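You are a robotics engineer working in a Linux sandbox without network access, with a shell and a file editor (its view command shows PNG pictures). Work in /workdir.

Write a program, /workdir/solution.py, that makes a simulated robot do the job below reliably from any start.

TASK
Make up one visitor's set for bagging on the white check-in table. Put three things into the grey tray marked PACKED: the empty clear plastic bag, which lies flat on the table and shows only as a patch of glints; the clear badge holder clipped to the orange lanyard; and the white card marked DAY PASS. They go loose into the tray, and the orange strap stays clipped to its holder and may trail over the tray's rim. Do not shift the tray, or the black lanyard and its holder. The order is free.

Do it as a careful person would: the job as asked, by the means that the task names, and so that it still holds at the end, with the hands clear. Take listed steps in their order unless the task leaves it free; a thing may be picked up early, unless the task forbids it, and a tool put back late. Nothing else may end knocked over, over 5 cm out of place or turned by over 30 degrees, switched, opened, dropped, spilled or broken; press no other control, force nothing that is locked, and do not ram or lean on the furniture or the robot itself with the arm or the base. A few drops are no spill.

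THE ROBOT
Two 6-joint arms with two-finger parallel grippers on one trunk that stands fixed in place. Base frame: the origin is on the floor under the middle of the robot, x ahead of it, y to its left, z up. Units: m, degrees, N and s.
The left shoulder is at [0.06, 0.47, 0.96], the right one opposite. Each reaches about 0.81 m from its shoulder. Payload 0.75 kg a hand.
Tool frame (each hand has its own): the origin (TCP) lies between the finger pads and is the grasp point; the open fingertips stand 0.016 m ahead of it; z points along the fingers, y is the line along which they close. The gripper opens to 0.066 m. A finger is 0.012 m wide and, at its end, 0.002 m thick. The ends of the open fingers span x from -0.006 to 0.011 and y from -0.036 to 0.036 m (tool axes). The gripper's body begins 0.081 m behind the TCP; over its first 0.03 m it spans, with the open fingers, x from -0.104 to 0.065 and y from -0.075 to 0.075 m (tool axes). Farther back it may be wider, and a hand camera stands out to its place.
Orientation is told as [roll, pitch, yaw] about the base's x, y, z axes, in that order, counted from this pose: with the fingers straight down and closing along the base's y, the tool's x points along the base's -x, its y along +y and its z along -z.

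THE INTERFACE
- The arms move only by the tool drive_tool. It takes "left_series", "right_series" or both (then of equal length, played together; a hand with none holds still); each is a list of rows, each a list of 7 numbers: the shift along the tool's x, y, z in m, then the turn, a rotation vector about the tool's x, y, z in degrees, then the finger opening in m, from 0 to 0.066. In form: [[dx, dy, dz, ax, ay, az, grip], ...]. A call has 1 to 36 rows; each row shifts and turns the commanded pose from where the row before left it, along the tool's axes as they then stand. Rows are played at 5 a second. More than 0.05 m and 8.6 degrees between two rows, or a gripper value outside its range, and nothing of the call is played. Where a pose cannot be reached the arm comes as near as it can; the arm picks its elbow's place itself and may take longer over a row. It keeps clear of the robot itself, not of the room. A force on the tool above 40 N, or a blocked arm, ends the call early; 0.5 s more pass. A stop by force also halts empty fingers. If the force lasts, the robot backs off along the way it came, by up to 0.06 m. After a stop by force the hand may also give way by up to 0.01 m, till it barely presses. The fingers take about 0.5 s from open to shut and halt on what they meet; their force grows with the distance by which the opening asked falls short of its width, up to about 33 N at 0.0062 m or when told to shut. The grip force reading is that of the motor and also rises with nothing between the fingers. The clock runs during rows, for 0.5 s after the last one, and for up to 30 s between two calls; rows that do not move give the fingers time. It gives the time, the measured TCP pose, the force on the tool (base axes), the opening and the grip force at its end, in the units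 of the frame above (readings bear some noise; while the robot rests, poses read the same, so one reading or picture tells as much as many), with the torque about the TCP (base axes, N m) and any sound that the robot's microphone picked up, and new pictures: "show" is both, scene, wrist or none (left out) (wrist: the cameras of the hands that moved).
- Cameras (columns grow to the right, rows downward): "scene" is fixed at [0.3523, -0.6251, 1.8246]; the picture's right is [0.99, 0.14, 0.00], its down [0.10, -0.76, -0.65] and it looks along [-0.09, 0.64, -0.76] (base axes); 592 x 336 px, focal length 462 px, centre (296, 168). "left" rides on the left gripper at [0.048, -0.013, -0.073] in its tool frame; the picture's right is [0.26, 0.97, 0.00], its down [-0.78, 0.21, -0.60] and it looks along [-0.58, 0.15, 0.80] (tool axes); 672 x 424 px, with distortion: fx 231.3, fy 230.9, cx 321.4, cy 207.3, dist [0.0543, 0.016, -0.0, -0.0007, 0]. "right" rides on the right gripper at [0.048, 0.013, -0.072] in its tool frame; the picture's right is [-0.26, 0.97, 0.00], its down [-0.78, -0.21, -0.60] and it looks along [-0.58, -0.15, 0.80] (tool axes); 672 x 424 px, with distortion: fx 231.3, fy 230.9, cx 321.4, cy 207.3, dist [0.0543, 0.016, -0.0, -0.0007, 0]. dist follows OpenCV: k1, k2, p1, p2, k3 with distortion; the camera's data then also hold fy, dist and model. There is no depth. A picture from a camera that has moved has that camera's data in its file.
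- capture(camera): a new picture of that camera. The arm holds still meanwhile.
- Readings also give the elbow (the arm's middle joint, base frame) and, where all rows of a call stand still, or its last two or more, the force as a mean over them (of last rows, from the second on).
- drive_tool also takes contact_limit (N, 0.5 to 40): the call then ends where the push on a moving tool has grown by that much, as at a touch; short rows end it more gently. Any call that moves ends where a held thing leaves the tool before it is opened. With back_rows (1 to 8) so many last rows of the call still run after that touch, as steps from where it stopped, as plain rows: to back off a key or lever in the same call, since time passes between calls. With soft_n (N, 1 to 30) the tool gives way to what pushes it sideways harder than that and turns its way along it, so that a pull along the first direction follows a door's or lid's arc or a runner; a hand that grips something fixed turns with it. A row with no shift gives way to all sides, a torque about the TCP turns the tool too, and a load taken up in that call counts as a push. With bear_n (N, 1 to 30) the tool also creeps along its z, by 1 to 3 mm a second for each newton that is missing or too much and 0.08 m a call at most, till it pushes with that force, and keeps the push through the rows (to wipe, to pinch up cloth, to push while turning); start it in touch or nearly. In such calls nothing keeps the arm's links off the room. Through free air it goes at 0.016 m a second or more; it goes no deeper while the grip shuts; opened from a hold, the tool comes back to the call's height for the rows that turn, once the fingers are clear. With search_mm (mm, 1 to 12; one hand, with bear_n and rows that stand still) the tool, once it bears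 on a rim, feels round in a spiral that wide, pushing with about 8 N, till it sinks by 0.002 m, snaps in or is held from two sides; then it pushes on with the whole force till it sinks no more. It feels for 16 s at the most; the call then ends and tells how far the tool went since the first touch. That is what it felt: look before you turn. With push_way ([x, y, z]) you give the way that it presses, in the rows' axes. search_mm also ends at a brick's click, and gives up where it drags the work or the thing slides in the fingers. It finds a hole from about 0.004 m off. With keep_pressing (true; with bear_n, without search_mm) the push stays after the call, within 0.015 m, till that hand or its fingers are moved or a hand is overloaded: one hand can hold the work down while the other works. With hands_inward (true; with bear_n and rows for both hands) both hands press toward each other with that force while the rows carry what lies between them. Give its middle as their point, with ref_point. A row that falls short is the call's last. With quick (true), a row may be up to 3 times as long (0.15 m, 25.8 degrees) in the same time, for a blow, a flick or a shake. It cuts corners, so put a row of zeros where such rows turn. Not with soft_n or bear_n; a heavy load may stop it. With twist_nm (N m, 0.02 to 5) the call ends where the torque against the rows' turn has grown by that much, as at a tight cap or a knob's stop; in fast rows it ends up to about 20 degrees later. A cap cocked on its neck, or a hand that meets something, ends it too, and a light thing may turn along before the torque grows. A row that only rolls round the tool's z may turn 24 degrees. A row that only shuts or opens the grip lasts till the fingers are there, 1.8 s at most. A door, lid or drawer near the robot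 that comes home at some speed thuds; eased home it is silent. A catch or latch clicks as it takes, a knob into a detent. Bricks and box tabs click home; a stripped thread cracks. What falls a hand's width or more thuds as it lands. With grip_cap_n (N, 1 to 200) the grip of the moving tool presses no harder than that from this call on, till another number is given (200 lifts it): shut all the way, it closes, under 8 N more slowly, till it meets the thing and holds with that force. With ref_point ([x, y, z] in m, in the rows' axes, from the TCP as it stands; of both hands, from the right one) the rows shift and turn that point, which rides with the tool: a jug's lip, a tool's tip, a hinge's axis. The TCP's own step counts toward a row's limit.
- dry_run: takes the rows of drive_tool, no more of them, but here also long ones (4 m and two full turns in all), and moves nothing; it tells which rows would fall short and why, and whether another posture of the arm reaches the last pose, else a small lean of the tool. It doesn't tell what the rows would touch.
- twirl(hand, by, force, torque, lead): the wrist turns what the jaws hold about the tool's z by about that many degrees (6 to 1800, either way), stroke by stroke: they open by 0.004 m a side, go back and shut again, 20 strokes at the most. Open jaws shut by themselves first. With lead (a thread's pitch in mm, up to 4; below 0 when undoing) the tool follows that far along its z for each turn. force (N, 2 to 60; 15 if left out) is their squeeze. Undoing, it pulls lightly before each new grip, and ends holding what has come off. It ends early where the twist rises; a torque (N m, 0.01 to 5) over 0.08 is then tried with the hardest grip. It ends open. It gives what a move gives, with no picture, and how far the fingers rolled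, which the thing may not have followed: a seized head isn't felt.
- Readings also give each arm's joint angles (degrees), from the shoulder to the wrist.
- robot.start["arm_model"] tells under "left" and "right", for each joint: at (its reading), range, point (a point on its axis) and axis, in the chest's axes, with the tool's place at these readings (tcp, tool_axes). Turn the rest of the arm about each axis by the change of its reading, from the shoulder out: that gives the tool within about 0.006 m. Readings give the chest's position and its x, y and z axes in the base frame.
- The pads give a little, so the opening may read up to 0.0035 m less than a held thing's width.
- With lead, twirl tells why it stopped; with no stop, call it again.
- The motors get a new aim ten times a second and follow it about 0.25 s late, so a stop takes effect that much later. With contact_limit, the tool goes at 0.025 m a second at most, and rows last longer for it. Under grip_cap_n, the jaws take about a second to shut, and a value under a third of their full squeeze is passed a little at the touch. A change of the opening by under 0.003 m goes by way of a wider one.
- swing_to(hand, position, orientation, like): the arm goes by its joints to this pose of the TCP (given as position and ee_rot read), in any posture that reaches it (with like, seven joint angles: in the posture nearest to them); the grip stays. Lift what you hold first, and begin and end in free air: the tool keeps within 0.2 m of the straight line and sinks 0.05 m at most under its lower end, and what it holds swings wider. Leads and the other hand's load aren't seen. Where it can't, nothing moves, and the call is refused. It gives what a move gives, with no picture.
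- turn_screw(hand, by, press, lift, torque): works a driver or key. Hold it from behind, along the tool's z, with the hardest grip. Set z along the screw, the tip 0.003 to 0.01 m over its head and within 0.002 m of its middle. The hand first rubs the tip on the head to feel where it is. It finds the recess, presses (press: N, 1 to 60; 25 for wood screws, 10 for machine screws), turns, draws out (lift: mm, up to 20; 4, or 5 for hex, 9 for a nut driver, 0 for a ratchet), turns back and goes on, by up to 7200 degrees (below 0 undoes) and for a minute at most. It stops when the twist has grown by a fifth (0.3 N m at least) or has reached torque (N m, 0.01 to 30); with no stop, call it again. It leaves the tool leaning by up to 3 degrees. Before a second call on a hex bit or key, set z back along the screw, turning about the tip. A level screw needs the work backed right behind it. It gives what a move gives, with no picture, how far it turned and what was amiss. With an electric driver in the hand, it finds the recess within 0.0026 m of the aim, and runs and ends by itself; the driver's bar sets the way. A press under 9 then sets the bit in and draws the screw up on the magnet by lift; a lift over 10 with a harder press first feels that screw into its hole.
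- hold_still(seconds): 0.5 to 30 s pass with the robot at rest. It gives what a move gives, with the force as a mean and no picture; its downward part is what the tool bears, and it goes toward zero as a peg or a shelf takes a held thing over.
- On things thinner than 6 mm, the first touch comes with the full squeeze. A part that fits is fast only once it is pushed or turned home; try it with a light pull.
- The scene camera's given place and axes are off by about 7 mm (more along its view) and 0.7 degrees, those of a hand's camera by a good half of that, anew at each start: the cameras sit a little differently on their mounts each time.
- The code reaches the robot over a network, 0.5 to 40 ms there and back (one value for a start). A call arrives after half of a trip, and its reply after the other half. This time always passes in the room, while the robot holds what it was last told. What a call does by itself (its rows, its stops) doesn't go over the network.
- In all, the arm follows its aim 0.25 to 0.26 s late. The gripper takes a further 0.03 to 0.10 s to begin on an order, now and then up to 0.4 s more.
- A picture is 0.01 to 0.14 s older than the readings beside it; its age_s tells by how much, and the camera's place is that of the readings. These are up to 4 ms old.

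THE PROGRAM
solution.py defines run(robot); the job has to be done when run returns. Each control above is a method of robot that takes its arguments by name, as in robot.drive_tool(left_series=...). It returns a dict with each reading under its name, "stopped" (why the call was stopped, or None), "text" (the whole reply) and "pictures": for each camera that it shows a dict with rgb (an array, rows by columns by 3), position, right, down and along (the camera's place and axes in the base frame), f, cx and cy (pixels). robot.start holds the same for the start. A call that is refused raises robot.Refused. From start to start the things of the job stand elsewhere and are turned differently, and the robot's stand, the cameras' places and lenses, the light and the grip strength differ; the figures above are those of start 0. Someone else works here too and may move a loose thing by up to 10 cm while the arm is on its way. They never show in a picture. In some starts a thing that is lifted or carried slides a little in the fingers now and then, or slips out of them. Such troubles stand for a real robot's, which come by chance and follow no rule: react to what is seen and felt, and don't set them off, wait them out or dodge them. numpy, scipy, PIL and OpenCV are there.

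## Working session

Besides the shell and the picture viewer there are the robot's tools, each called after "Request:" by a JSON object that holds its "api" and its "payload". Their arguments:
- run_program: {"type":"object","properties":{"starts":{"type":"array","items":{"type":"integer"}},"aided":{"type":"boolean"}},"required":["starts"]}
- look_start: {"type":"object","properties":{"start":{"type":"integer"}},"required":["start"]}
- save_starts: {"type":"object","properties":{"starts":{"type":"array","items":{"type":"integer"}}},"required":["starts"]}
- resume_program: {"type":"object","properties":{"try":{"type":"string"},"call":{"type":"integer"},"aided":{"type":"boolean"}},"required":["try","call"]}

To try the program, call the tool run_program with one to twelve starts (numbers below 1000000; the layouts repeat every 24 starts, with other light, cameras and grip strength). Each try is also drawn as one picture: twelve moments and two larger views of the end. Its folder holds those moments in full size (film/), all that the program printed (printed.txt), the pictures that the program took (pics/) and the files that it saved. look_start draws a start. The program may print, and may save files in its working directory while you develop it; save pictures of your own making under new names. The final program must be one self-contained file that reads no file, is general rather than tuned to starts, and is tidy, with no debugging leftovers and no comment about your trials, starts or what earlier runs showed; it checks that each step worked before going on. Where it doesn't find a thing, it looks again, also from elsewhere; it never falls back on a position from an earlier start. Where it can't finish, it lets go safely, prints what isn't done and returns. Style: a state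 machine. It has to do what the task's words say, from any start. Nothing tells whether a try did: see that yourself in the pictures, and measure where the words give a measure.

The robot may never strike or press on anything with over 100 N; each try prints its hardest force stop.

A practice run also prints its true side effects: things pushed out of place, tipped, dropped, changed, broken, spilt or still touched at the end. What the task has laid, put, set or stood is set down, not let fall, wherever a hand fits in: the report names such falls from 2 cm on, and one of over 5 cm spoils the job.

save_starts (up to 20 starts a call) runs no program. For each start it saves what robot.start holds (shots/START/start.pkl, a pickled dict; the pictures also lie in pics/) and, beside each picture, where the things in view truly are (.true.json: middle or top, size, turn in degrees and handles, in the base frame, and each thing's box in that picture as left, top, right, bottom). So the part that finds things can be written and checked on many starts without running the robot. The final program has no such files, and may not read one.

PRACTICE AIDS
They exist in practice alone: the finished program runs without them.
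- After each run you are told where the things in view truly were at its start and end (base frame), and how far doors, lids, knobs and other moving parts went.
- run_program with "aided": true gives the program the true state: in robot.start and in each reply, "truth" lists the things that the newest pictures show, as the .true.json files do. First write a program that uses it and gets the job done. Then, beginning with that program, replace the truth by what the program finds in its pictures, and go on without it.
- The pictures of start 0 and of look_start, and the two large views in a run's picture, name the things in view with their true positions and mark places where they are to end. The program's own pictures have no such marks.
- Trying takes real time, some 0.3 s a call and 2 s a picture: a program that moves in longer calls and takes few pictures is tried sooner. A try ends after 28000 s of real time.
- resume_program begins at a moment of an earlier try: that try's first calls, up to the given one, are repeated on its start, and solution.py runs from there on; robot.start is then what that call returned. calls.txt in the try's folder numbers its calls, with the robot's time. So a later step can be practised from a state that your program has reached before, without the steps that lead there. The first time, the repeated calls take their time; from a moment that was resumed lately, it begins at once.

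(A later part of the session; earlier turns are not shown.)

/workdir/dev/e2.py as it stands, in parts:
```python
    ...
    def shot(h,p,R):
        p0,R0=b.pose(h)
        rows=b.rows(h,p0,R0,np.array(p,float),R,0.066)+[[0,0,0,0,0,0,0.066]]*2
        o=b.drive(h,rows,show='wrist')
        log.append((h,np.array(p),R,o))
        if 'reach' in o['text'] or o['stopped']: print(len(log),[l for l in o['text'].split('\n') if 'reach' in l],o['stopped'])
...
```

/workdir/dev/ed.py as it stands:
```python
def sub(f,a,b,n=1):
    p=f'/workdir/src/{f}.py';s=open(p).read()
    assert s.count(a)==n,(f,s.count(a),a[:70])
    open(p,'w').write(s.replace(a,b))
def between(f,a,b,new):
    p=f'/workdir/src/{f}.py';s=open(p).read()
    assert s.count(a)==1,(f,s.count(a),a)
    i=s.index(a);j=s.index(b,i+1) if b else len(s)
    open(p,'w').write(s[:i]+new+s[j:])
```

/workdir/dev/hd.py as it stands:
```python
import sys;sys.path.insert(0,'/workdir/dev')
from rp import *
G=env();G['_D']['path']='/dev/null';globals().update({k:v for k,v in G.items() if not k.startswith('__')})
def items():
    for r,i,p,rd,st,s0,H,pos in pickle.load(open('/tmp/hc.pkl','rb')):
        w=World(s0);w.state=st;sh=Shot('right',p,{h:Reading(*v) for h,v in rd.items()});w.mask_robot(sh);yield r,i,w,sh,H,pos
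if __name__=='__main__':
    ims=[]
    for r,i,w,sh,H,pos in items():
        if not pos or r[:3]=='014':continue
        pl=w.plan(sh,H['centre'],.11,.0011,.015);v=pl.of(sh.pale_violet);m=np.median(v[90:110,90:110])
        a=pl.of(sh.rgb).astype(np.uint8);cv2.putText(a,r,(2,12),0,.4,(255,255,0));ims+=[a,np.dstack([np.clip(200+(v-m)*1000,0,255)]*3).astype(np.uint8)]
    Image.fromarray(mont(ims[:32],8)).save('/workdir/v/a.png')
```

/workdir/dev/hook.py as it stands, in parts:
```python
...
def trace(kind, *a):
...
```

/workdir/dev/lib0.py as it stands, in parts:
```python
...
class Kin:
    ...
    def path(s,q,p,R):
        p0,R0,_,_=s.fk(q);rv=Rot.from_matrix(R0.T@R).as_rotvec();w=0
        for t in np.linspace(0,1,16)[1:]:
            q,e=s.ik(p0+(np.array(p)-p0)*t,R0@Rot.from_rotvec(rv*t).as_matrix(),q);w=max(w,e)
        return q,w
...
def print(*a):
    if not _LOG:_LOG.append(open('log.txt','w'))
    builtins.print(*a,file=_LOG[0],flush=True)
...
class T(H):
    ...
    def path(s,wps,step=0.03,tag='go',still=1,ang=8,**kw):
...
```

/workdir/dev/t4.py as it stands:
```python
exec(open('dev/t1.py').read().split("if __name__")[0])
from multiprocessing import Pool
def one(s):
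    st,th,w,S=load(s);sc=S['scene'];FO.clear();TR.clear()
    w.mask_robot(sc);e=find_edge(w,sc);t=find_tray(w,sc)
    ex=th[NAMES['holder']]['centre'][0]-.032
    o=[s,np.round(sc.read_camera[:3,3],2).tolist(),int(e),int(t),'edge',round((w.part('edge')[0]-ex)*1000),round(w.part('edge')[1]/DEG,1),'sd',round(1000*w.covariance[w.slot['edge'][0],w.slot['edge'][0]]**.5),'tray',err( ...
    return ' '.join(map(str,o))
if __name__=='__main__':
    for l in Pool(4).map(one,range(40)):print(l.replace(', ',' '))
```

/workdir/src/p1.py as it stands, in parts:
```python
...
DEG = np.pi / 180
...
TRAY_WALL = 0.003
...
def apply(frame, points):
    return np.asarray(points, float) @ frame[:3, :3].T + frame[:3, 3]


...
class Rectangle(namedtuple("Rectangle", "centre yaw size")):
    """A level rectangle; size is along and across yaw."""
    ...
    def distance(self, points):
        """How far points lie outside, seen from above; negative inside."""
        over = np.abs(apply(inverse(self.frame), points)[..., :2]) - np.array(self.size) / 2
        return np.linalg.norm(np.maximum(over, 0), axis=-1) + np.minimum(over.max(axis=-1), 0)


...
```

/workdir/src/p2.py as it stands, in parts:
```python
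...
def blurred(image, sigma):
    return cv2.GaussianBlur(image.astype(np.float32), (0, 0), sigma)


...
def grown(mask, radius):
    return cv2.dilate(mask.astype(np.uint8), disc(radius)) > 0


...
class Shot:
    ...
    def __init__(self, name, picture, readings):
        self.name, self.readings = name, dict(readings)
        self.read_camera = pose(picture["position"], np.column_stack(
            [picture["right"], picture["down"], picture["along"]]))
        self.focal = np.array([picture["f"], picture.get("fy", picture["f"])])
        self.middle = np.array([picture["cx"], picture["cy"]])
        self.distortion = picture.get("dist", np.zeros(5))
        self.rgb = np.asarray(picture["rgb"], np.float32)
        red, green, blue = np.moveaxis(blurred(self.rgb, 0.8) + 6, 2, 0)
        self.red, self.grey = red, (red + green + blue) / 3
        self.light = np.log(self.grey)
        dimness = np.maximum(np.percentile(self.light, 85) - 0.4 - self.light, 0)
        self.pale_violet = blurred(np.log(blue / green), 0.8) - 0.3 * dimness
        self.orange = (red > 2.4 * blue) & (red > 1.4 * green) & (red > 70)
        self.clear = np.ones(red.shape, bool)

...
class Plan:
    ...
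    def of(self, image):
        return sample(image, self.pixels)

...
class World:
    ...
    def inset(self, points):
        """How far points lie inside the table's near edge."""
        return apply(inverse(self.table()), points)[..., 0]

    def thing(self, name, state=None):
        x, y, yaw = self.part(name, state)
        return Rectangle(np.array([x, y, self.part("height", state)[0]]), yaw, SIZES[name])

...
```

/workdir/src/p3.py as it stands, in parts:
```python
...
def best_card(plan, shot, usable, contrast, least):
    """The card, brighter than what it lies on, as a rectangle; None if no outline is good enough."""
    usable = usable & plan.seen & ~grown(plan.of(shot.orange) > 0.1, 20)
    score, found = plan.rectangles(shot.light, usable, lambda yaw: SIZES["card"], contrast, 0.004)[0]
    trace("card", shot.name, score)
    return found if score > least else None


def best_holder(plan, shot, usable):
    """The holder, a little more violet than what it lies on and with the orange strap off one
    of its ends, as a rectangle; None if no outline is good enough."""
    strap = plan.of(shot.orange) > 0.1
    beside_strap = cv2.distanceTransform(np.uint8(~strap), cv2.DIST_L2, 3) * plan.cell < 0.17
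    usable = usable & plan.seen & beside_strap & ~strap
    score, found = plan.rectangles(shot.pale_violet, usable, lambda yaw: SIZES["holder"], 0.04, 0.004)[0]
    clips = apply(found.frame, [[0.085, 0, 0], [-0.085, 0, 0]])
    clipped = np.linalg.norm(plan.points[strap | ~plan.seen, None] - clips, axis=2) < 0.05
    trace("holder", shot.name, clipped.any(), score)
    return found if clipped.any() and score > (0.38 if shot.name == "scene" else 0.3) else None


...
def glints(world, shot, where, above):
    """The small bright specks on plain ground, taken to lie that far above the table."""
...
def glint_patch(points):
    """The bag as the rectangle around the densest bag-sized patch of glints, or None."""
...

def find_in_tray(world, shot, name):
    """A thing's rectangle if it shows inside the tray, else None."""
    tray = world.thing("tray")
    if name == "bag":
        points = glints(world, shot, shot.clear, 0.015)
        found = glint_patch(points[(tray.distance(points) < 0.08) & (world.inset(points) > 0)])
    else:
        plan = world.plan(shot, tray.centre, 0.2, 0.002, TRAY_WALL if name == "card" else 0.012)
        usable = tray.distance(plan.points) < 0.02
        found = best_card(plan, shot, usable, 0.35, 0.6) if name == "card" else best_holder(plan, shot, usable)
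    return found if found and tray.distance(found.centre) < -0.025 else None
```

```bash
cd /workdir; python - <<'E'
import sys;sys.path.insert(0,'dev')
from ed import *
sub('p2','''        self.orange = (''','''        self.purple = np.log(red * blue / green ** 2)
        self.orange = (''')
sub('p3','''    clips = apply(found.frame, [[0.085, 0, 0], [-0.085, 0, 0]])
    clipped = np.linalg.norm(plan.points[strap | ~plan.seen, None] - clips, axis=2) < 0.05
''','''    ends = apply(found.frame, [[0.048, 0, 0], [-0.048, 0, 0]])
    clipped = np.linalg.norm(plan.points[strap | ~plan.seen, None] - ends, axis=2) < 0.075
''')
between('p3','def find_in_tray(','','''def purple_patch(world, shot):
    """The holder at the tray, where it may lie tilted and on the card: the rectangle around a
    pale patch beside the strap that is more purple than card and table, or None."""
    tray = world.thing("tray")
    plan = world.plan(shot, tray.centre, 0.25, 0.002, 0.012)
    outside, strap = tray.distance(plan.points), plan.of(shot.orange) > 0.1
    usable = plan.seen & ~grown(strap, 3)
    table = usable & (outside > 0.06) & (world.inset(plan.points) > 0.02)
    if not table.any():
        return None
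    red, purple = plan.of(shot.red), blurred(plan.of(shot.purple), 1.5)
    tinted = (red > 0.67 * np.median(red[table])) & (purple > np.median(purple[table]) + 0.064)
    labels = cv2.connectedComponents(np.uint8(~grown(~(tinted & usable & (outside < 0.05)), 2)))[1]
    patch = labels == max(np.bincount(labels[labels > 0], minlength=1).argmax(), 1)
    trace("holder", shot.name, patch.sum() * plan.cell ** 2 * 1e4)
    if patch.sum() * plan.cell ** 2 < 0.0012 or not np.any(grown(patch, 35) & strap):
        return None
    middle, size, turn = cv2.minAreaRect(plan.points[patch][:, :2].astype(np.float32))
    return Rectangle(np.r_[middle, world.height], turn * DEG, size)


def find_in_tray(world, shot, name):
    """A thing's rectangle if it shows inside the tray, else None."""
    tray = world.thing("tray")
    if name == "bag":
        points = glints(world, shot, shot.clear, 0.015)
        found = glint_patch(points[(tray.distance(points) < 0.08) & (world.inset(points) > 0)])
    elif name == "holder":
        found = purple_patch(world, shot)
    else:
        plan = world.plan(shot, tray.centre, 0.2, 0.002, TRAY_WALL)
        found = best_card(plan, shot, tray.distance(plan.points) < 0.02, 0.35, 0.6)
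    return found if found and tray.distance(found.centre) < -0.025 else None
''')
E
cat > dev/he.py <<'E'
exec(open('dev/hd.py').read().split("if __name__")[0])
res={};L=[]
G['trace']=lambda*a:L.append(a[-1])
for r,i,w,sh,H,pos in items():
    q=find_in_tray(w,sh,'holder')
    res.setdefault(r,[]).append(('+' if pos else '-')+'%d'%L[-1]+(':%dmm'%(1000*np.linalg.norm((q.centre-H['centre'])[:2])) if q else ''))
for k,v in res.items():print(k,*v,end=' | ')
E
python dev/he.py; echo; OMP_NUM_THREADS=1 python dev/t4.py | sed 's/\[[-0-9. ]*\] 1 1//' | cut -c1-120
```

```text
014_1 -0 -0 +30:10mm | 014_10 -0 -0 +45:5mm +46:7mm | 014_19 -0 -35 +54:8mm | 014_9 -0 -1 +0 | 015_0 -0 -0 +42:3mm | 015_11 -0 -1 +58:1mm | 015_2 -0 -0 +53:1mm | 015_3 -0 -2 +49:14mm | 015_4 -0 -0 +48:1mm | 015_5 -0 -0 +46:6mm | 015_7 -0 -0 +42:4mm | 015_8 -5 -0 +41:11mm | 017_11 -0 -0 +48:3mm | 017_2 -0 -0 +30:5mm | 017_4 -0 -0 +48:4mm +55:9mm +47:4mm +46:7mm | 017_5 -0 -0 +55:9mm | 
0  edge -4 -2.1 sd 17 tray [8 1 -89] [[7 5 0] [4 0 0] None]
1  edge -16 -0.3 sd 30 tray [2 -2 -88] [[-14 1 -1] [-20 2 -1] [3 -6 90]]
2  edge 2 -0.5 sd 19 tray [19 8 89] [[4 4 -1] None None]
3  edge -6 -0.6 sd 19 tray [-10 0 87] [[-1 0 -1] None [1 -3 89]]
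4  edge -25 -0.2 sd 24 tray [-2 -2 88] [[-22 3 0] [-27 -6 -1] [-11 1 86]]
5  edge 11 0.5 sd 19 tray [15 -21 88] [[13 -10 0] [12 -15 0] None]
6  edge 4 -0.5 sd 17 tray [18 -6 89] [[7 -3 0] [1 -7 2] [10 -3 87]]
7  edge 6 0.4 sd 27 tray [20 -4 -90] [[2 -6 1] [5 -2 0] None]
8  edge 2 0.5 sd 17 tray [17 21 90] [[-2 15 0] None [0 14 -86]]
9  edge 13 -0.8 sd 32 tray [24 -16 90] [[16 -21 -1] [9 -16 -1] [11 -32 64]]
10  edge -2 0.2 sd 19 tray [11 -5 -86] [[-4 -6 0] [-3 -7 0] [-3 -1 87]]
11  edge 1 -0.3 sd 22 tray [14 17 -89] [[5 11 1] [0 18 0] [14 22 73]]
12  edge 10 0.1 sd 19 tray [32 -3 -90] [[10 0 1] [9 -5 0] [14 0 -76]]
13  edge 7 0.5 sd 24 tray [4 2 -89] [[3 3 1] [6 1 -1] [11 -7 23]]
14  edge -1 -0.3 sd 23 tray [15 -9 -90] [[-1 -10 -1] [-4 -9 -1] [4 -14 -89]]
15  edge -1 0.7 sd 17 tray [11 10 -90] [[-7 2 0] None [-8 4 -88]]
16  edge 10 -0.5 sd 20 tray [15 -1 -90] [[13 -4 0] [8 1 -1] [40 -1 69]]
17  edge -5 -0.2 sd 31 tray [16 16 88] [[-3 21 -2] [-9 17 -1] [26 19 84]]
18  edge 5 0.2 sd 19 tray [5 -17 -89] [[1 -20 -1] [-3 -15 -1] [11 -22 77]]
19  edge 8 0.5 sd 19 tray [18 -6 89] [[4 -6 0] [7 -6 0] [13 -8 -89]]
20  edge -19 -0.6 sd 17 tray [-4 4 89] [[-16 2 -1] None [-22 0 82]]
21  edge -5 -0.2 sd 18 tray [-4 14 -89] [[-4 12 0] None [-6 21 14]]
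22  edge -23 0.4 sd 21 tray [0 -9 89] [[-23 -5 1] [-23 -9 0] [13 -12 24]]
23  edge 1 -0.1 sd 19 tray [20 14 89] [[0 22 0] [-4 14 -1] [12 17 86]]
24  edge -5 -0.2 sd 18 tray [-8 -5 89] [[-3 -4 0] [-7 -10 -1] [6 -3 87]]
25  edge -9 0.0 sd 18 tray [-6 12 -90] [[-7 22 1] None None]
26  edge 9 0.3 sd 19 tray [29 -6 -90] [[6 -5 1] [10 -8 0] [11 -7 87]]
27  edge 4 0.5 sd 18 tray [-7 8 -89] [[0 22 -1] [3 1 0] None]
28  edge -3 -0.3 sd 22 tray [15 -8 88] [[-1 -7 0] [-6 -7 0] [2 -14 -87]]
29  edge -14 -0.3 sd 19 tray [10 -1 90] [[-9 3 0] None [-4 1 -89]]
30  edge -8 -0.7 sd 19 tray [2 2 85] [[-4 0 -1] None [-3 -1 -87]]
31  edge 0 -0.2 sd 19 tray [3 3 90] [[4 3 -1] [-2 1 0] None]
32  edge -20 -0.6 sd 23 tray [1 5 -90] [[-18 4 -1] None [-9 6 90]]
33  edge 15 0.6 sd 20 tray [24 -6 -89] [[9 -13 1] [0 -3 0] [10 -7 -85]]
34  edge -7 1.0 sd 19 tray [15 5 -89] [[-12 5 0] [-6 1 0] [-1 10 90]]
35  edge 22 0.2 sd 17 tray [37 10 88] [[20 5 0] None [21 6 -87]]
36  edge 10 0.0 sd 19 tray [29 -8 -89] [[10 -11 1] [12 -10 0] [5 -4 86]]
37  edge -5 0.0 sd 18 tray [-1 16 -89] [[-4 24 0] [-6 16 0] [-4 25 84]]
38  edge 1 -0.1 sd 19 tray [-10 0 88] [[-1 -3 0] None [6 -9 90]]
39  edge 10 0.8 sd 17 tray [25 -2 89] [[7 -7 0] None [2 -1 86]]
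```

```bash
cd /workdir && wc -l src/*.py && cat src/p1.py src/p2.py
```

```text
  224 src/p1.py
  419 src/p2.py
  148 src/p3.py
  247 src/p4.py
  423 src/p5.py
 1461 total
"""Pack a visitor's set: day pass, plastic bag and badge holder go into the grey tray.

The card and the holder are pinched where they overhang the table's edge, and are slid there
first if need be. The bag is pinched up from above. Every picture refines one joint estimate
of the things' places and of the errors of the arms and the cameras.
"""
import enum
import itertools
from collections import namedtuple

import cv2
import numpy as np

HANDS = ("left", "right")
UP = np.array([0.0, 0.0, 1.0])
DEG = np.pi / 180

# The things, in metres.
SIZES = {"card": (0.127, 0.076), "holder": (0.104, 0.072), "bag": (0.147, 0.100),
         "tray": (0.260, 0.200)}
THICKNESS = {"card": 0.0004, "holder": 0.003}
HANG = {"card": 0.0, "holder": 0.065}
TABLE_HEIGHT = 0.94
TRAY_HEIGHT = 0.05
TRAY_WALL = 0.003

# The gripper, in its tool frame. Finger points count y outward from the finger's inner face.
FULLY_OPEN = 0.066
TIP = 0.016
LOW_VIEW, CLOSE_VIEW, WIDE_VIEW = (-0.01, 0, 0.11), (-0.015, 0, 0.16), (-0.06, 0, 0.21)
BODY_BOXES = [((-0.04, 0.04), (-0.078, 0.078), (-0.13, -0.081)),
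              ((-0.14, 0.0), (-0.03, 0.03), (-0.14, -0.081)),
              ((0.03, 0.068), (-0.03, 0.03), (-0.11, -0.068))]
FINGER_EDGES = np.array([[[0.0115, 0.0165, -0.0095], [0.006, 0.003, 0.016]],
                         [[0.006, 0.001, 0.016], [-0.006, 0.001, 0.016]],
                         [[-0.006, 0.001, 0.016], [-0.009, 0.001, -0.0095]]])
FINGER_HULL = np.array([[0.006, 0.0, 0.016], [-0.006, 0.0, 0.016], [0.006, 0.003, 0.016],
                        [-0.006, 0.003, 0.016], [0.017, 0.03, -0.035], [-0.014, 0.03, -0.035],
                        [0.031, 0.004, -0.06], [0.031, 0.02, -0.06], [-0.018, 0.0, -0.06],
                        [-0.022, 0.0, -0.081], [-0.022, 0.04, -0.081]])


# ---------------------------------------------------------------- geometry

def rotation(vector):
    return cv2.Rodrigues(np.asarray(vector, float))[0]


def rotation_vector(matrix):
    return cv2.Rodrigues(np.ascontiguousarray(matrix))[0].ravel()


def pose(position, axes):
    """The 4 x 4 matrix of a frame."""
    frame = np.eye(4)
    frame[:3, :3], frame[:3, 3] = axes, position
    return frame


def inverse(frame):
    return pose(-frame[:3, :3].T @ frame[:3, 3], frame[:3, :3].T)


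def apply(frame, points):
    return np.asarray(points, float) @ frame[:3, :3].T + frame[:3, 3]


def shifted(frame, shift):
    return pose(frame[:3, 3] + shift, frame[:3, :3])


def blend(start, end, part):
    turn = rotation_vector(start[:3, :3].T @ end[:3, :3])
    return pose(start[:3, 3] + part * (end[:3, 3] - start[:3, 3]),
                start[:3, :3] @ rotation(part * turn))


def lattice(box, count):
    """Points spread through a box, so many along each of its ranges."""
    return np.array(list(itertools.product(*(np.linspace(*span, count) for span in box))))


def unit(vectors):
    return vectors / (np.linalg.norm(vectors, axis=-1, keepdims=True) + 1e-12)


def heading(angle):
    return np.array([np.cos(angle), np.sin(angle), 0.0])


def bearing(vector):
    return np.arctan2(vector[1], vector[0])


def wrapped(angle, period=2 * np.pi):
    return (angle + period / 2) % period - period / 2


def downward(yaw, lean=0.0, toward=0.0):
    """Tool axes with the fingers down, turned by yaw, then leaning in the direction toward."""
    return rotation(lean * heading(toward - np.pi / 2)) @ rotation(yaw * UP) @ np.diag([-1.0, 1, -1])


def edgewise(direction, dip, side):
    """Tool axes with one finger above the other, pointing in a direction and down by dip; the
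    camera is to the left for side 1, to the right for -1."""
    z = np.cos(dip) * heading(direction) - np.sin(dip) * UP
    x = side * heading(direction + np.pi / 2)
    return np.column_stack([x, np.cross(z, x), z])


def sighting(point, axes, view):
    """The pose with these axes that has a point at the place view in its tool frame."""
    return pose(point - axes @ view, axes)


class Rectangle(namedtuple("Rectangle", "centre yaw size")):
    """A level rectangle; size is along and across yaw."""

    @property
    def frame(self):
        return pose(self.centre, rotation(self.yaw * UP))

    def corners(self):
        signs = np.array([[1, -1, 0], [1, 1, 0], [-1, 1, 0], [-1, -1, 0]])
        return apply(self.frame, signs * [self.size[0] / 2, self.size[1] / 2, 0])

    def surface(self, count=15):
        return apply(self.frame, lattice([(-0.5, 0.5)] * 2, count) * self.size @ np.eye(2, 3))

    def middle_points(self, count, share):
        """Points spread over that share of length and width, the most central first."""
        return self.centre + share * np.array(sorted(self.surface(count) - self.centre, key=np.linalg.norm))

    def moved(self, shift):
        return self._replace(centre=self.centre + shift)

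    def distance(self, points):
        """How far points lie outside, seen from above; negative inside."""
        over = np.abs(apply(inverse(self.frame), points)[..., :2]) - np.array(self.size) / 2
        return np.linalg.norm(np.maximum(over, 0), axis=-1) + np.minimum(over.max(axis=-1), 0)


class Kinematics:
    """The six moving joints of one arm."""

    JOINTS = [0, 1, 3, 4, 5, 6]

    def __init__(self, start, hand):
        model = start["arm_model"][hand]
        chest = np.array(start["chest position"])
        self.at = np.array(model["at"])[self.JOINTS] * DEG
        self.points = np.array(model["point"])[self.JOINTS] + chest
        self.axes = np.array(model["axis"])[self.JOINTS]
        self.home = pose(model["tcp"] + chest, rotation(rotation_vector(
            np.array(model["tool_axes"]).T @ downward(0))) @ downward(0))
        self.shoulder = self.points[1]
        self.wrist = apply(inverse(self.home), self.points[4])

    def chain(self, joints):
        """The tool's pose, and a point and the axis of every joint."""
        turn, shift, points, axes = np.eye(3), np.zeros(3), [], []
        for point, axis, angle in zip(self.points, self.axes, joints - self.at):
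            points.append(turn @ point + shift)
            axes.append(turn @ axis)
            turn = turn @ rotation(axis * angle)
            shift = points[-1] - turn @ point
        return pose(shift, turn) @ self.home, np.array(points), np.array(axes)

    def steepness(self, tool):
        """How steeply the upper arm rises when the tool has this pose."""
        upper, fore = np.linalg.norm(np.diff(self.points[[1, 2, 4]], axis=0), axis=1)
        span = apply(tool, self.wrist) - self.shoulder
        length = np.linalg.norm(span)
        cosine = (upper ** 2 + length ** 2 - fore ** 2) / (2 * upper * length)
        return np.arcsin(span[2] / length) + np.arccos(min(cosine, 1))

    def raised(self, tool, rate):
        """The tool's pose with the shoulder raised by rate for each metre of reach."""
        outward = heading(bearing(apply(tool, self.wrist) - self.shoulder))
        turn = rotation(rate * (outward @ (tool[:3, 3] - self.shoulder)) * np.cross(outward, UP))
        return pose(self.shoulder - turn @ self.shoulder, turn) @ tool

    def solve(self, target, joints):
        """The joint angles near the given ones that reach target, or None."""
        for _ in range(40):
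            tool, points, axes = self.chain(joints)
            error = np.r_[apply(target, self.wrist) - points[4],
                          0.2 * rotation_vector(target[:3, :3] @ tool[:3, :3].T)]
            if np.linalg.norm(error) < 2e-4:
                return joints
            slope = np.vstack([np.cross(axes, points[4] - points).T, 0.2 * axes.T])
            step = np.linalg.solve(slope.T @ slope + 2e-5 * np.eye(6), slope.T @ error)
            joints = joints + step * min(1.0, 0.3 / np.abs(step).max())
        return None


Reading = namedtuple("Reading", "tool joints width squeeze")


def read_arm(reply, hand):
    roll, pitch, yaw = np.array(reply[hand + "_ee_rot"]) * DEG
    axes = rotation(yaw * UP) @ rotation([0, pitch, 0]) @ rotation([roll, 0, 0]) @ downward(0)
    return Reading(pose(reply[hand + "_position"], axes),
                   np.array(reply[hand + "_joint angles"])[Kinematics.JOINTS] * DEG,
                   reply[hand + "_width"], reply[hand + "_grasp_force"])


def on_finger(points, side, width):
    """Finger points in the tool frame, for the finger on that side (1 or -1) of the opening."""
    return (points + [0, width / 2, 0]) * [1, side, 1]


def tip_height(tool, side, width):
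    return apply(tool, on_finger(FINGER_HULL[:2], side, width))[:, 2].min()


BODY_POINTS = np.vstack([lattice(box, 11) for box in BODY_BOXES])
FINGER_POINTS = np.vstack([np.linspace(a, b, 8) for a, b in itertools.combinations(FINGER_HULL, 2)])


def hand_points(width):
    """Points all over the gripper, in the tool frame."""
    return np.vstack([BODY_POINTS, on_finger(FINGER_POINTS, 1, width), on_finger(FINGER_POINTS, -1, width)])

# ---------------------------------------------------------------- pictures

def blurred(image, sigma):
    return cv2.GaussianBlur(image.astype(np.float32), (0, 0), sigma)


def disc(radius):
    return cv2.getStructuringElement(cv2.MORPH_ELLIPSE, (2 * radius + 1, 2 * radius + 1))


def grown(mask, radius):
    return cv2.dilate(mask.astype(np.uint8), disc(radius)) > 0


def sample(image, pixels):
    """The image's values at a grid of pixel places; zero outside it."""
    return cv2.remap(image.astype(np.float32), pixels.astype(np.float32), None, cv2.INTER_LINEAR)


class Shot:
    """A picture, the readings beside it, and the feature images drawn from it."""

    def __init__(self, name, picture, readings):
        self.name, self.readings = name, dict(readings)
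        self.read_camera = pose(picture["position"], np.column_stack(
            [picture["right"], picture["down"], picture["along"]]))
        self.focal = np.array([picture["f"], picture.get("fy", picture["f"])])
        self.middle = np.array([picture["cx"], picture["cy"]])
        self.distortion = picture.get("dist", np.zeros(5))
        self.rgb = np.asarray(picture["rgb"], np.float32)
        red, green, blue = np.moveaxis(blurred(self.rgb, 0.8) + 6, 2, 0)
        self.red, self.grey = red, (red + green + blue) / 3
        self.light = np.log(self.grey)
        dimness = np.maximum(np.percentile(self.light, 85) - 0.4 - self.light, 0)
        self.pale_violet = blurred(np.log(blue / green), 0.8) - 0.3 * dimness
        self.purple = np.log(red * blue / green ** 2)
        self.orange = (red > 2.4 * blue) & (red > 1.4 * green) & (red > 70)
        self.clear = np.ones(red.shape, bool)

    def project(self, camera, points):
        local = apply(inverse(camera), points)
        x, y = np.moveaxis(np.clip(local[..., :2] / np.maximum(local[..., 2:], 1e-4), -4, 4), -1, 0)
        k1, k2, p1, p2, k3 = self.distortion
        r2 = x * x + y * y
        scale = 1 + r2 * (k1 + r2 * (k2 + r2 * k3))
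        bent = np.stack([x * scale + 2 * p1 * x * y + p2 * (r2 + 2 * x * x),
                         y * scale + p1 * (r2 + 2 * y * y) + 2 * p2 * x * y], axis=-1)
        return bent * self.focal + self.middle

    def on_level(self, camera, pixels, height):
        """Where the downward rays through these pixels meet the level at that height."""
        if not len(pixels):
            return np.zeros((0, 3))
        flat = cv2.undistortPoints(((pixels - self.middle) / self.focal)[:, None], np.eye(3),
                                   np.array(self.distortion, float))[:, 0]
        rays = np.column_stack([flat, np.ones(len(flat))]) @ camera[:3, :3].T
        rays = rays[rays[:, 2] < -0.05]
        return camera[:3, 3] + rays * (height - camera[2, 3]) / rays[:, 2:]

    def covered(self, camera, points):
        """The pixels that the hull of these points covers."""
        mask = np.zeros(self.clear.shape, np.uint8)
        ahead = points[apply(inverse(camera), points)[:, 2] > 0.005]
        if len(ahead):
            cv2.fillConvexPoly(mask, cv2.convexHull(self.project(camera, ahead).astype(np.int32)), 1)
        return mask > 0


class Plan:
    """A square piece of a picture redrawn as seen from straight above; columns are x, rows y."""

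    def __init__(self, shot, camera, centre, radius, cell):
        self.centre, self.cell, self.half = np.asarray(centre, float), cell, int(radius / cell)
        steps = np.arange(-self.half, self.half + 1) * cell
        x, y = np.meshgrid(steps, steps)
        self.points = np.dstack([x, y, np.zeros_like(x)]) + self.centre
        self.pixels = shot.project(camera, self.points)
        self.seen = self.of(shot.clear) > 0.99

    def of(self, image):
        return sample(image, self.pixels)

    def turned_steps(self, feature, usable, yaws):
        """For each yaw: the feature's steps along and across it and where they count, in a
        plan turned by that yaw."""
        image = blurred(self.of(feature), 0.7)
        kernel = np.array([[-1, 0, 0, 0, 1]], np.float32)
        layers = np.dstack([cv2.filter2D(image, -1, kernel), cv2.filter2D(image, -1, kernel.T),
                            ~grown(~usable, 3)]).astype(np.float32)
        for yaw in yaws:
            matrix = cv2.getRotationMatrix2D((self.half, self.half), yaw / DEG, 1)
            dx, dy, counts = cv2.split(cv2.warpAffine(layers, matrix, image.shape))
            cos, sin = np.float32([np.cos(yaw), np.sin(yaw)])
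            yield yaw, cos * dx + sin * dy, cos * dy - sin * dx, counts

    def place(self, yaw, column, row):
        """The base-frame point of a cell of the plan turned by yaw."""
        return self.centre + rotation(yaw * UP) @ [column - self.half, row - self.half, 0] * self.cell

    def rectangles(self, feature, usable, size_at, contrast, slack):
        """Rectangles whose inside is higher in the feature, as (score, rectangle), best first.

        A side that shows counts for a rectangle, one that should show and doesn't counts
        against it, and a hidden one is left out. A full outline scores 1.
        """
        found, reach = [], 2 * round(slack / self.cell) + 1
        for yaw, along, across, counts in self.turned_steps(feature, usable, np.arange(0, 180, 4) * DEG):
            size = size_at(yaw)
            length, width = (round(side / self.cell / 2) for side in size)
            total = 0
            for axis, step, other, offset, span in ((1, along, across, length, width),
                                                    (0, across, along, width, length)):
                side_shape = (1, 2 * span + 1) if axis else (2 * span + 1, 1)
                slack_shape = (1, reach) if axis else (reach, 1)
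                for sign in (1, -1):
                    vote = (np.clip((sign * step - np.abs(other)) / contrast, 0, 1) - 0.35) * counts
                    side = cv2.boxFilter(vote, -1, side_shape, normalize=False, borderType=cv2.BORDER_CONSTANT)
                    side = 0.9 * cv2.dilate(side, np.ones(slack_shape, np.uint8)) + 0.1 * side
< truncated lines 351-377 >
...tics = {hand: Kinematics(start, hand) for hand in HANDS}
        ends = np.cumsum([len(spread) for spread in self.SPREADS.values()])
        self.slot = {name: np.arange(end - len(spread), end)
                     for (name, spread), end in zip(self.SPREADS.items(), ends)}
        self.state = np.zeros(ends[-1])
        self.covariance = np.diag(np.concatenate(list(self.SPREADS.values())) ** 2)
        self.state[self.slot["height"]] = TABLE_HEIGHT
        self.placed = set()

    def part(self, name, state=None):
        return (self.state if state is None else state)[self.slot[name]]

    @property
    def height(self):
        return self.part("height")[0]

    def table(self, state=None):
        """The table's frame: on its near edge, x pointing onto the table."""
        x, yaw = self.part("edge", state)
        return pose([x, 0, self.part("height", state)[0]], rotation(yaw * UP))

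    def inset(self, points):
        """How far points lie inside the table's near edge."""
        return apply(inverse(self.table()), points)[..., 0]

    def thing(self, name, state=None):
        x, y, yaw = self.part(name, state)
        return Rectangle(np.array([x, y, self.part("height", state)[0]]), yaw, SIZES[name])

    def tray_clearance(self, points):
        """How near the points come to the tray's walls."""
        above = np.maximum(points[:, 2] - self.height - TRAY_HEIGHT, 0)
        return np.hypot(self.thing("tray").distance(points), above).min()

    def clearance(self, points):
        """How near the points come to the table or the tray."""
        above = np.maximum(points[:, 2] - self.height, 0)
        return min(np.hypot(np.minimum(self.inset(points), 0), above).min(), self.tray_clearance(points))

    def correction(self, hand, joints, state=None):
        """What turns a read pose of the hand into its true pose."""
        chain = self.kinematics[hand].chain
        return chain(joints + self.part(hand + " joints", state))[0] @ inverse(chain(joints)[0])

    def tool(self, hand, reading, state=None):
        return self.correction(hand, reading.joints, state) @ reading.tool

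    def camera(self, shot, state=None):
        seat = self.part(shot.name, state)
        camera = shot.read_camera @ pose(seat[:3], rotation(seat[3:]))
        if shot.name in HANDS:
            return self.correction(shot.name, shot.readings[shot.name].joints, state) @ camera
        return camera

    def plan(self, shot, centre, radius, cell, above=0.0):
        return Plan(shot, self.camera(shot), [centre[0], centre[1], self.height + above], radius, cell)

    def mask_robot(self, shot):
        """Mark the parts of a picture that the robot itself hides."""
        hulls = []
        for hand in HANDS if shot.name == "scene" else [shot.name]:
            reading = shot.readings[hand]
            tool = self.tool(hand, reading)
            hulls += [apply(tool, on_finger(FINGER_HULL, side, reading.width)) for side in (1, -1)]
            if shot.name == "scene":
                hulls += [apply(tool, lattice(box, 2)) for box in BODY_BOXES]
                links = self.kinematics[hand].chain(reading.joints)[1][[1, 2, 4, 5]]
                padding = lattice([(-0.03, 0.03)] * 3, 2)
                hulls += [np.vstack([near + padding, far + padding]) for near, far in zip(links, links[1:])]
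        camera = self.camera(shot)
        shot.clear = ~grown(np.any([shot.covered(camera, hull) for hull in hulls], axis=0), 5)

    def tray_mask(self, shot):
        length, width = SIZES["tray"]
        box = lattice([(-length / 2, length / 2), (-width / 2, width / 2), (0, TRAY_HEIGHT)], 6)
        return shot.covered(self.camera(shot), apply(self.thing("tray").frame, box))

    def outline(self, name, shot, viewpoint, state):
        """The lines of an outline as seen from viewpoint, each with the higher side on its left."""
        if name == "fingers":
            reading = shot.readings[shot.name]
            lines = [on_finger(FINGER_EDGES, side, reading.width)[:, ::-side] for side in (1, -1)]
            return apply(self.tool(shot.name, reading, state), np.vstack(lines))
        if name == "edge":
            ends = np.array([[0, y, 0] for y in np.linspace(0.6, -0.45, 8)])
            return apply(self.table(state), np.stack([ends[:-1], ends[1:]], axis=1))
        corners = self.thing(name, state).corners()
        lines = np.stack([corners, np.roll(corners, -1, axis=0)], axis=1)
        if name == "tray":
            hidden_foot = np.cross(lines[:, 1] - lines[:, 0], viewpoint - lines[:, 0])[:, 2] > 0
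            lines[hidden_foot] += TRAY_HEIGHT * UP
            return lines[:, ::-1]
        return lines + (0.002 * UP if name == "holder" else 0)

    @staticmethod
    def slope(function, state, columns):
        """The function's value and its derivative by the given columns of the state."""
        value = function(state)
        slope = np.zeros((len(value), len(state)))
        for column in columns:
            nudged = state.copy()
            nudged[column] += 1e-5
            slope[:, column] = (function(nudged) - value) / 1e-5
        return value, slope

    def fuse(self, misfit, columns, mean, covariance, state, tolerance):
        """Combine a prior with misfits given in standard deviations; those far beyond the
        tolerance count little. Returns the state, its covariance and the cost."""
        information = np.linalg.inv(covariance)
        for _ in range(2):
            value, slope = self.slope(misfit, state, columns)
            step = np.zeros(len(state))
            for scale in (8, 4, 2, 1, 1, 1):
                weighted = slope.T / (1 + ((value + slope @ step) / (scale * tolerance)) ** 2) ** 2
                posterior = np.linalg.inv(information + weighted @ slope)
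                step = posterior @ (information @ (mean - state) - weighted @ value)
            state = state + step
        squares = misfit(state) ** 2
        cost = (state - mean) @ information @ (state - mean) + np.sum(squares / (1 + squares / tolerance ** 2))
        return state, (posterior + posterior.T) / 2, cost

    def released(self, name, values):
        """State and covariance with all that is known of one thing replaced by a rough guess."""
        state, covariance, slot = self.state.copy(), self.covariance.copy(), self.slot[name]
        state[slot] = values
        covariance[slot, :] = covariance[:, slot] = 0
        covariance[slot, slot] = np.array(self.SPREADS[name]) ** 2
        return state, covariance

    def forget(self, name):
        self.state, self.covariance = self.released(name, self.part(name))
        self.placed.discard(name)

    def loosen(self, hand):
        """Allow for the joints' offsets changing a little with the posture."""
        slot = self.slot[hand + " joints"]
        self.covariance[slot, slot] += (0.05 * self.OFFSETS) ** 2

    def follow(self, shot, name, guess=None, slack=0.01):
        """Fit an outline to the picture, from a fresh guess of its place or else from where it
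        is believed to be. Tells whether most of the outline in view was found, and in a
        believable place; only then does the estimate change."""
        mean, covariance = self.state, self.covariance
        if name != "fingers":
            mean, covariance = self.released(name, self.part(name) if guess is None else guess)
        viewpoint = self.camera(shot)[:3, 3]
        columns = np.concatenate([self.slot[part] for part in (shot.name, shot.name + " joints", "height", name)
                                  if part in self.slot])
        parts = np.linspace(0.08, 0.92, 5 if name == "fingers" else 20)[:, None]

        def points(state, ahead=0.0):
            lines = self.outline(name, shot, viewpoint, state)[:, None]
            return (lines[:, :, 0] + (parts + ahead) * (lines[:, :, 1] - lines[:, :, 0])).reshape(-1, 3)

        def pixels(state, ahead=0.0):
            return shot.project(self.camera(shot, state), points(state, ahead))

        def tangents(state):
            return unit(pixels(state, 0.01) - pixels(state))

        def sideways(state, left):
            return np.sum(pixels(state) * left, axis=1)

        per_metre = shot.focal[0] / np.linalg.norm(points(mean) - viewpoint, axis=1)
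        noise = np.hypot(1.2, 0.0012 * per_metre)
        usable = self.stands_out(name, points(mean), viewpoint)
        doubt = np.hypot(noise, per_metre * self.vagueness(shot, name, points(mean), points(mean, 0.01)))
        state, reach = mean, slack * per_metre
        if guess is None and name != "fingers":
            merit, left, _ = self.steps(shot, name, pixels(mean), tangents(mean))
            slope = self.slope(lambda state: sideways(state, left), mean, columns)[1]
            state = mean + self.consensus(merit * usable[:, None], slope, noise, name)
        for narrowing in (1.0, 0.4, 0.1):
            merit, left, in_view = self.steps(shot, name, pixels(state), tangents(state))
            nearness = 1 - (ACROSS / (narrowing * reach + 2 * noise)[:, None]) ** 2
            merit = merit * (nearness > 0) * (1.5 + nearness)
            spots = pixels(state) + ACROSS[merit.argmax(axis=1), None] * left
            in_view &= usable
            found = in_view & merit.any(axis=1)
            if found.sum() < 15:
                return False

            def misfit(state, spots=spots, left=left, found=found):
                return ((sideways(state, left) - np.sum(spots * left, axis=1)) / doubt)[found]

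            state, posterior, cost = self.fuse(misfit, columns, mean, covariance, state, 1.8 + 2 * narrowing)
        share = np.sum(np.abs(misfit(state)) < 1.5) / in_view.sum()
        surprise = (state - mean) @ np.linalg.solve(covariance, state - mean)
        trace("follow", name, shot, share, spots[found], pixels(state)[in_view], pixels(mean)[in_view])
        trace("surprise", name, surprise)
        if share < 0.6 or surprise > 30:
            return False
        if name in self.placed:
            before = self.state.copy()
            yaw = self.slot[name][-1]
            before[yaw] = state[yaw] + wrapped(before[yaw] - state[yaw], np.pi)
            unmoved = self.fuse(misfit, columns, before, self.covariance, state, 2.0)
            trace("unmoved", unmoved[2] - cost)
            if unmoved[2] < cost + 20:
                state, posterior, _ = unmoved
            elif guess is None and (share < 0.85 or found.sum() < 25):
                return False
        self.state, self.covariance = state, posterior
        self.placed |= {name} & self.slot.keys()
        return True

    def stands_out(self, name, points, viewpoint):
        """Which points of an outline are neither covered nor lost against what lies behind."""
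        if name == "edge":
            sight_at_rim = points + (viewpoint - points) * TRAY_HEIGHT / max(viewpoint[2] - self.height, 0.06)
            gaps = [self.thing(other).distance(points) for other in ("tray", "card", "holder")]
            return np.min([*gaps, self.thing("tray").distance(sight_at_rim)], axis=0) > 0.02
        if name == "tray":
            rays = points - viewpoint
            behind = viewpoint + rays * ((self.height - viewpoint[2]) / np.minimum(rays[:, 2:], -1e-3))
            return (self.inset(behind) > 0.012) & (np.linalg.norm(behind - points, axis=1) < 0.25)
        return np.ones(len(points), bool)

    def vagueness(self, shot, name, points, onward):
        """How little each point of an outline is trusted, in metres: the scene camera is far off,
        and the tray's walls mirror the table when seen edge-on and cast shadows at their foot."""
        if shot.name == "scene":
            return 0.06
        inside = np.cross(self.camera(shot)[:3, 3] - points, unit(onward - points))[:, 2]
        return 0.015 * ((name == "tray") & (inside < 0.06))

    def steps(self, shot, name, pixels, tangents):
        """Search across a line, at each of its pixels, for steps that may mark it. Returns their
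        merit at each offset to the left, that direction, and which of the pixels are in view."""
        left = tangents @ [[0, -1], [1, 0]]
        across = pixels[:, None] + ACROSS[:, None] * left[:, None]
        feature = {"holder": np.exp(shot.pale_violet), "tray": shot.red}.get(name, shot.grey)
        clear = {"fingers": np.ones_like(shot.clear), "tray": shot.clear}.get(
            name, shot.clear & ~grown(shot.orange, 3))
        sides = [across + gap * left[:, None] for gap in (1.5, -1.5)]
        high, low = (np.mean([sample(feature, side + shift * tangents[:, None]) for shift in range(-3, 4)], axis=0)
                     for side in sides)
        free = np.all([sample(np.pad(clear[4:-4, 4:-4], 4), side) > 0.99 for side in sides], axis=0)
        step = (high - low) * free
        peaks = step > self.CONTRAST[name] * low
        for shift in (1, -1):
            peaks &= (step >= np.roll(step, shift, axis=1)) & np.roll(free, shift, axis=1)
        table_like = np.minimum(high / np.percentile(feature, 85), 0.8) ** 2
        merit = {"edge": step * high ** 4, "tray": np.tanh(step / (low + 1)) * table_like}.get(name, step)
        return merit * peaks, left, free[:, len(ACROSS) // 2]

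    def consensus(self, merit, slope, noise, name):
        """The likely change of state that lays most of an outline on steps, by random trials."""
        points, places = np.nonzero(merit)
        if not len(points):
            return 0
        merit = merit / (merit.max(axis=1, keepdims=True) + 0.2 * merit.max())
        odds = merit[points, places].astype(float) ** 2
        picks = np.random.default_rng(0).choice(len(points), (3000, 6), p=odds / odds.sum())
        rows, offsets = points[picks], ACROSS[places[picks]]
        covariance = self.covariance.copy()
        covariance[self.slot[name], self.slot[name]] += (0.04 * np.array(self.SPREADS[name])) ** 2
        kernel = slope @ covariance @ slope.T
        among = kernel[rows[:, :, None], rows[:, None]] + noise[rows, None] ** 2 * np.eye(6)
        weights = np.linalg.solve(among, offsets[..., None])
        met = np.searchsorted(ACROSS[:-1], np.sum(kernel[rows] * weights, axis=1))
        support = cv2.dilate(merit, np.ones((1, 13)))[np.arange(len(merit)), met].sum(axis=1)
        best = np.argmax(support - 0.2 * np.sum(weights[..., 0] * offsets, axis=1))
        return covariance @ slope[rows[best]].T @ weights[best, :, 0]

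    def touched(self, hand, reading, above):
        """Learn from the fingertips resting that far above the table."""
        def misfit(state):
            lowest = min(tip_height(self.tool(hand, reading, state), side, reading.width) for side in (1, -1))
            return (lowest - above - self.part("height", state)) / 0.001

        columns = np.r_[self.slot[hand + " joints"], self.slot["height"]]
        self.state, self.covariance, _ = self.fuse(misfit, columns, self.state, self.covariance, self.state, 4)
```

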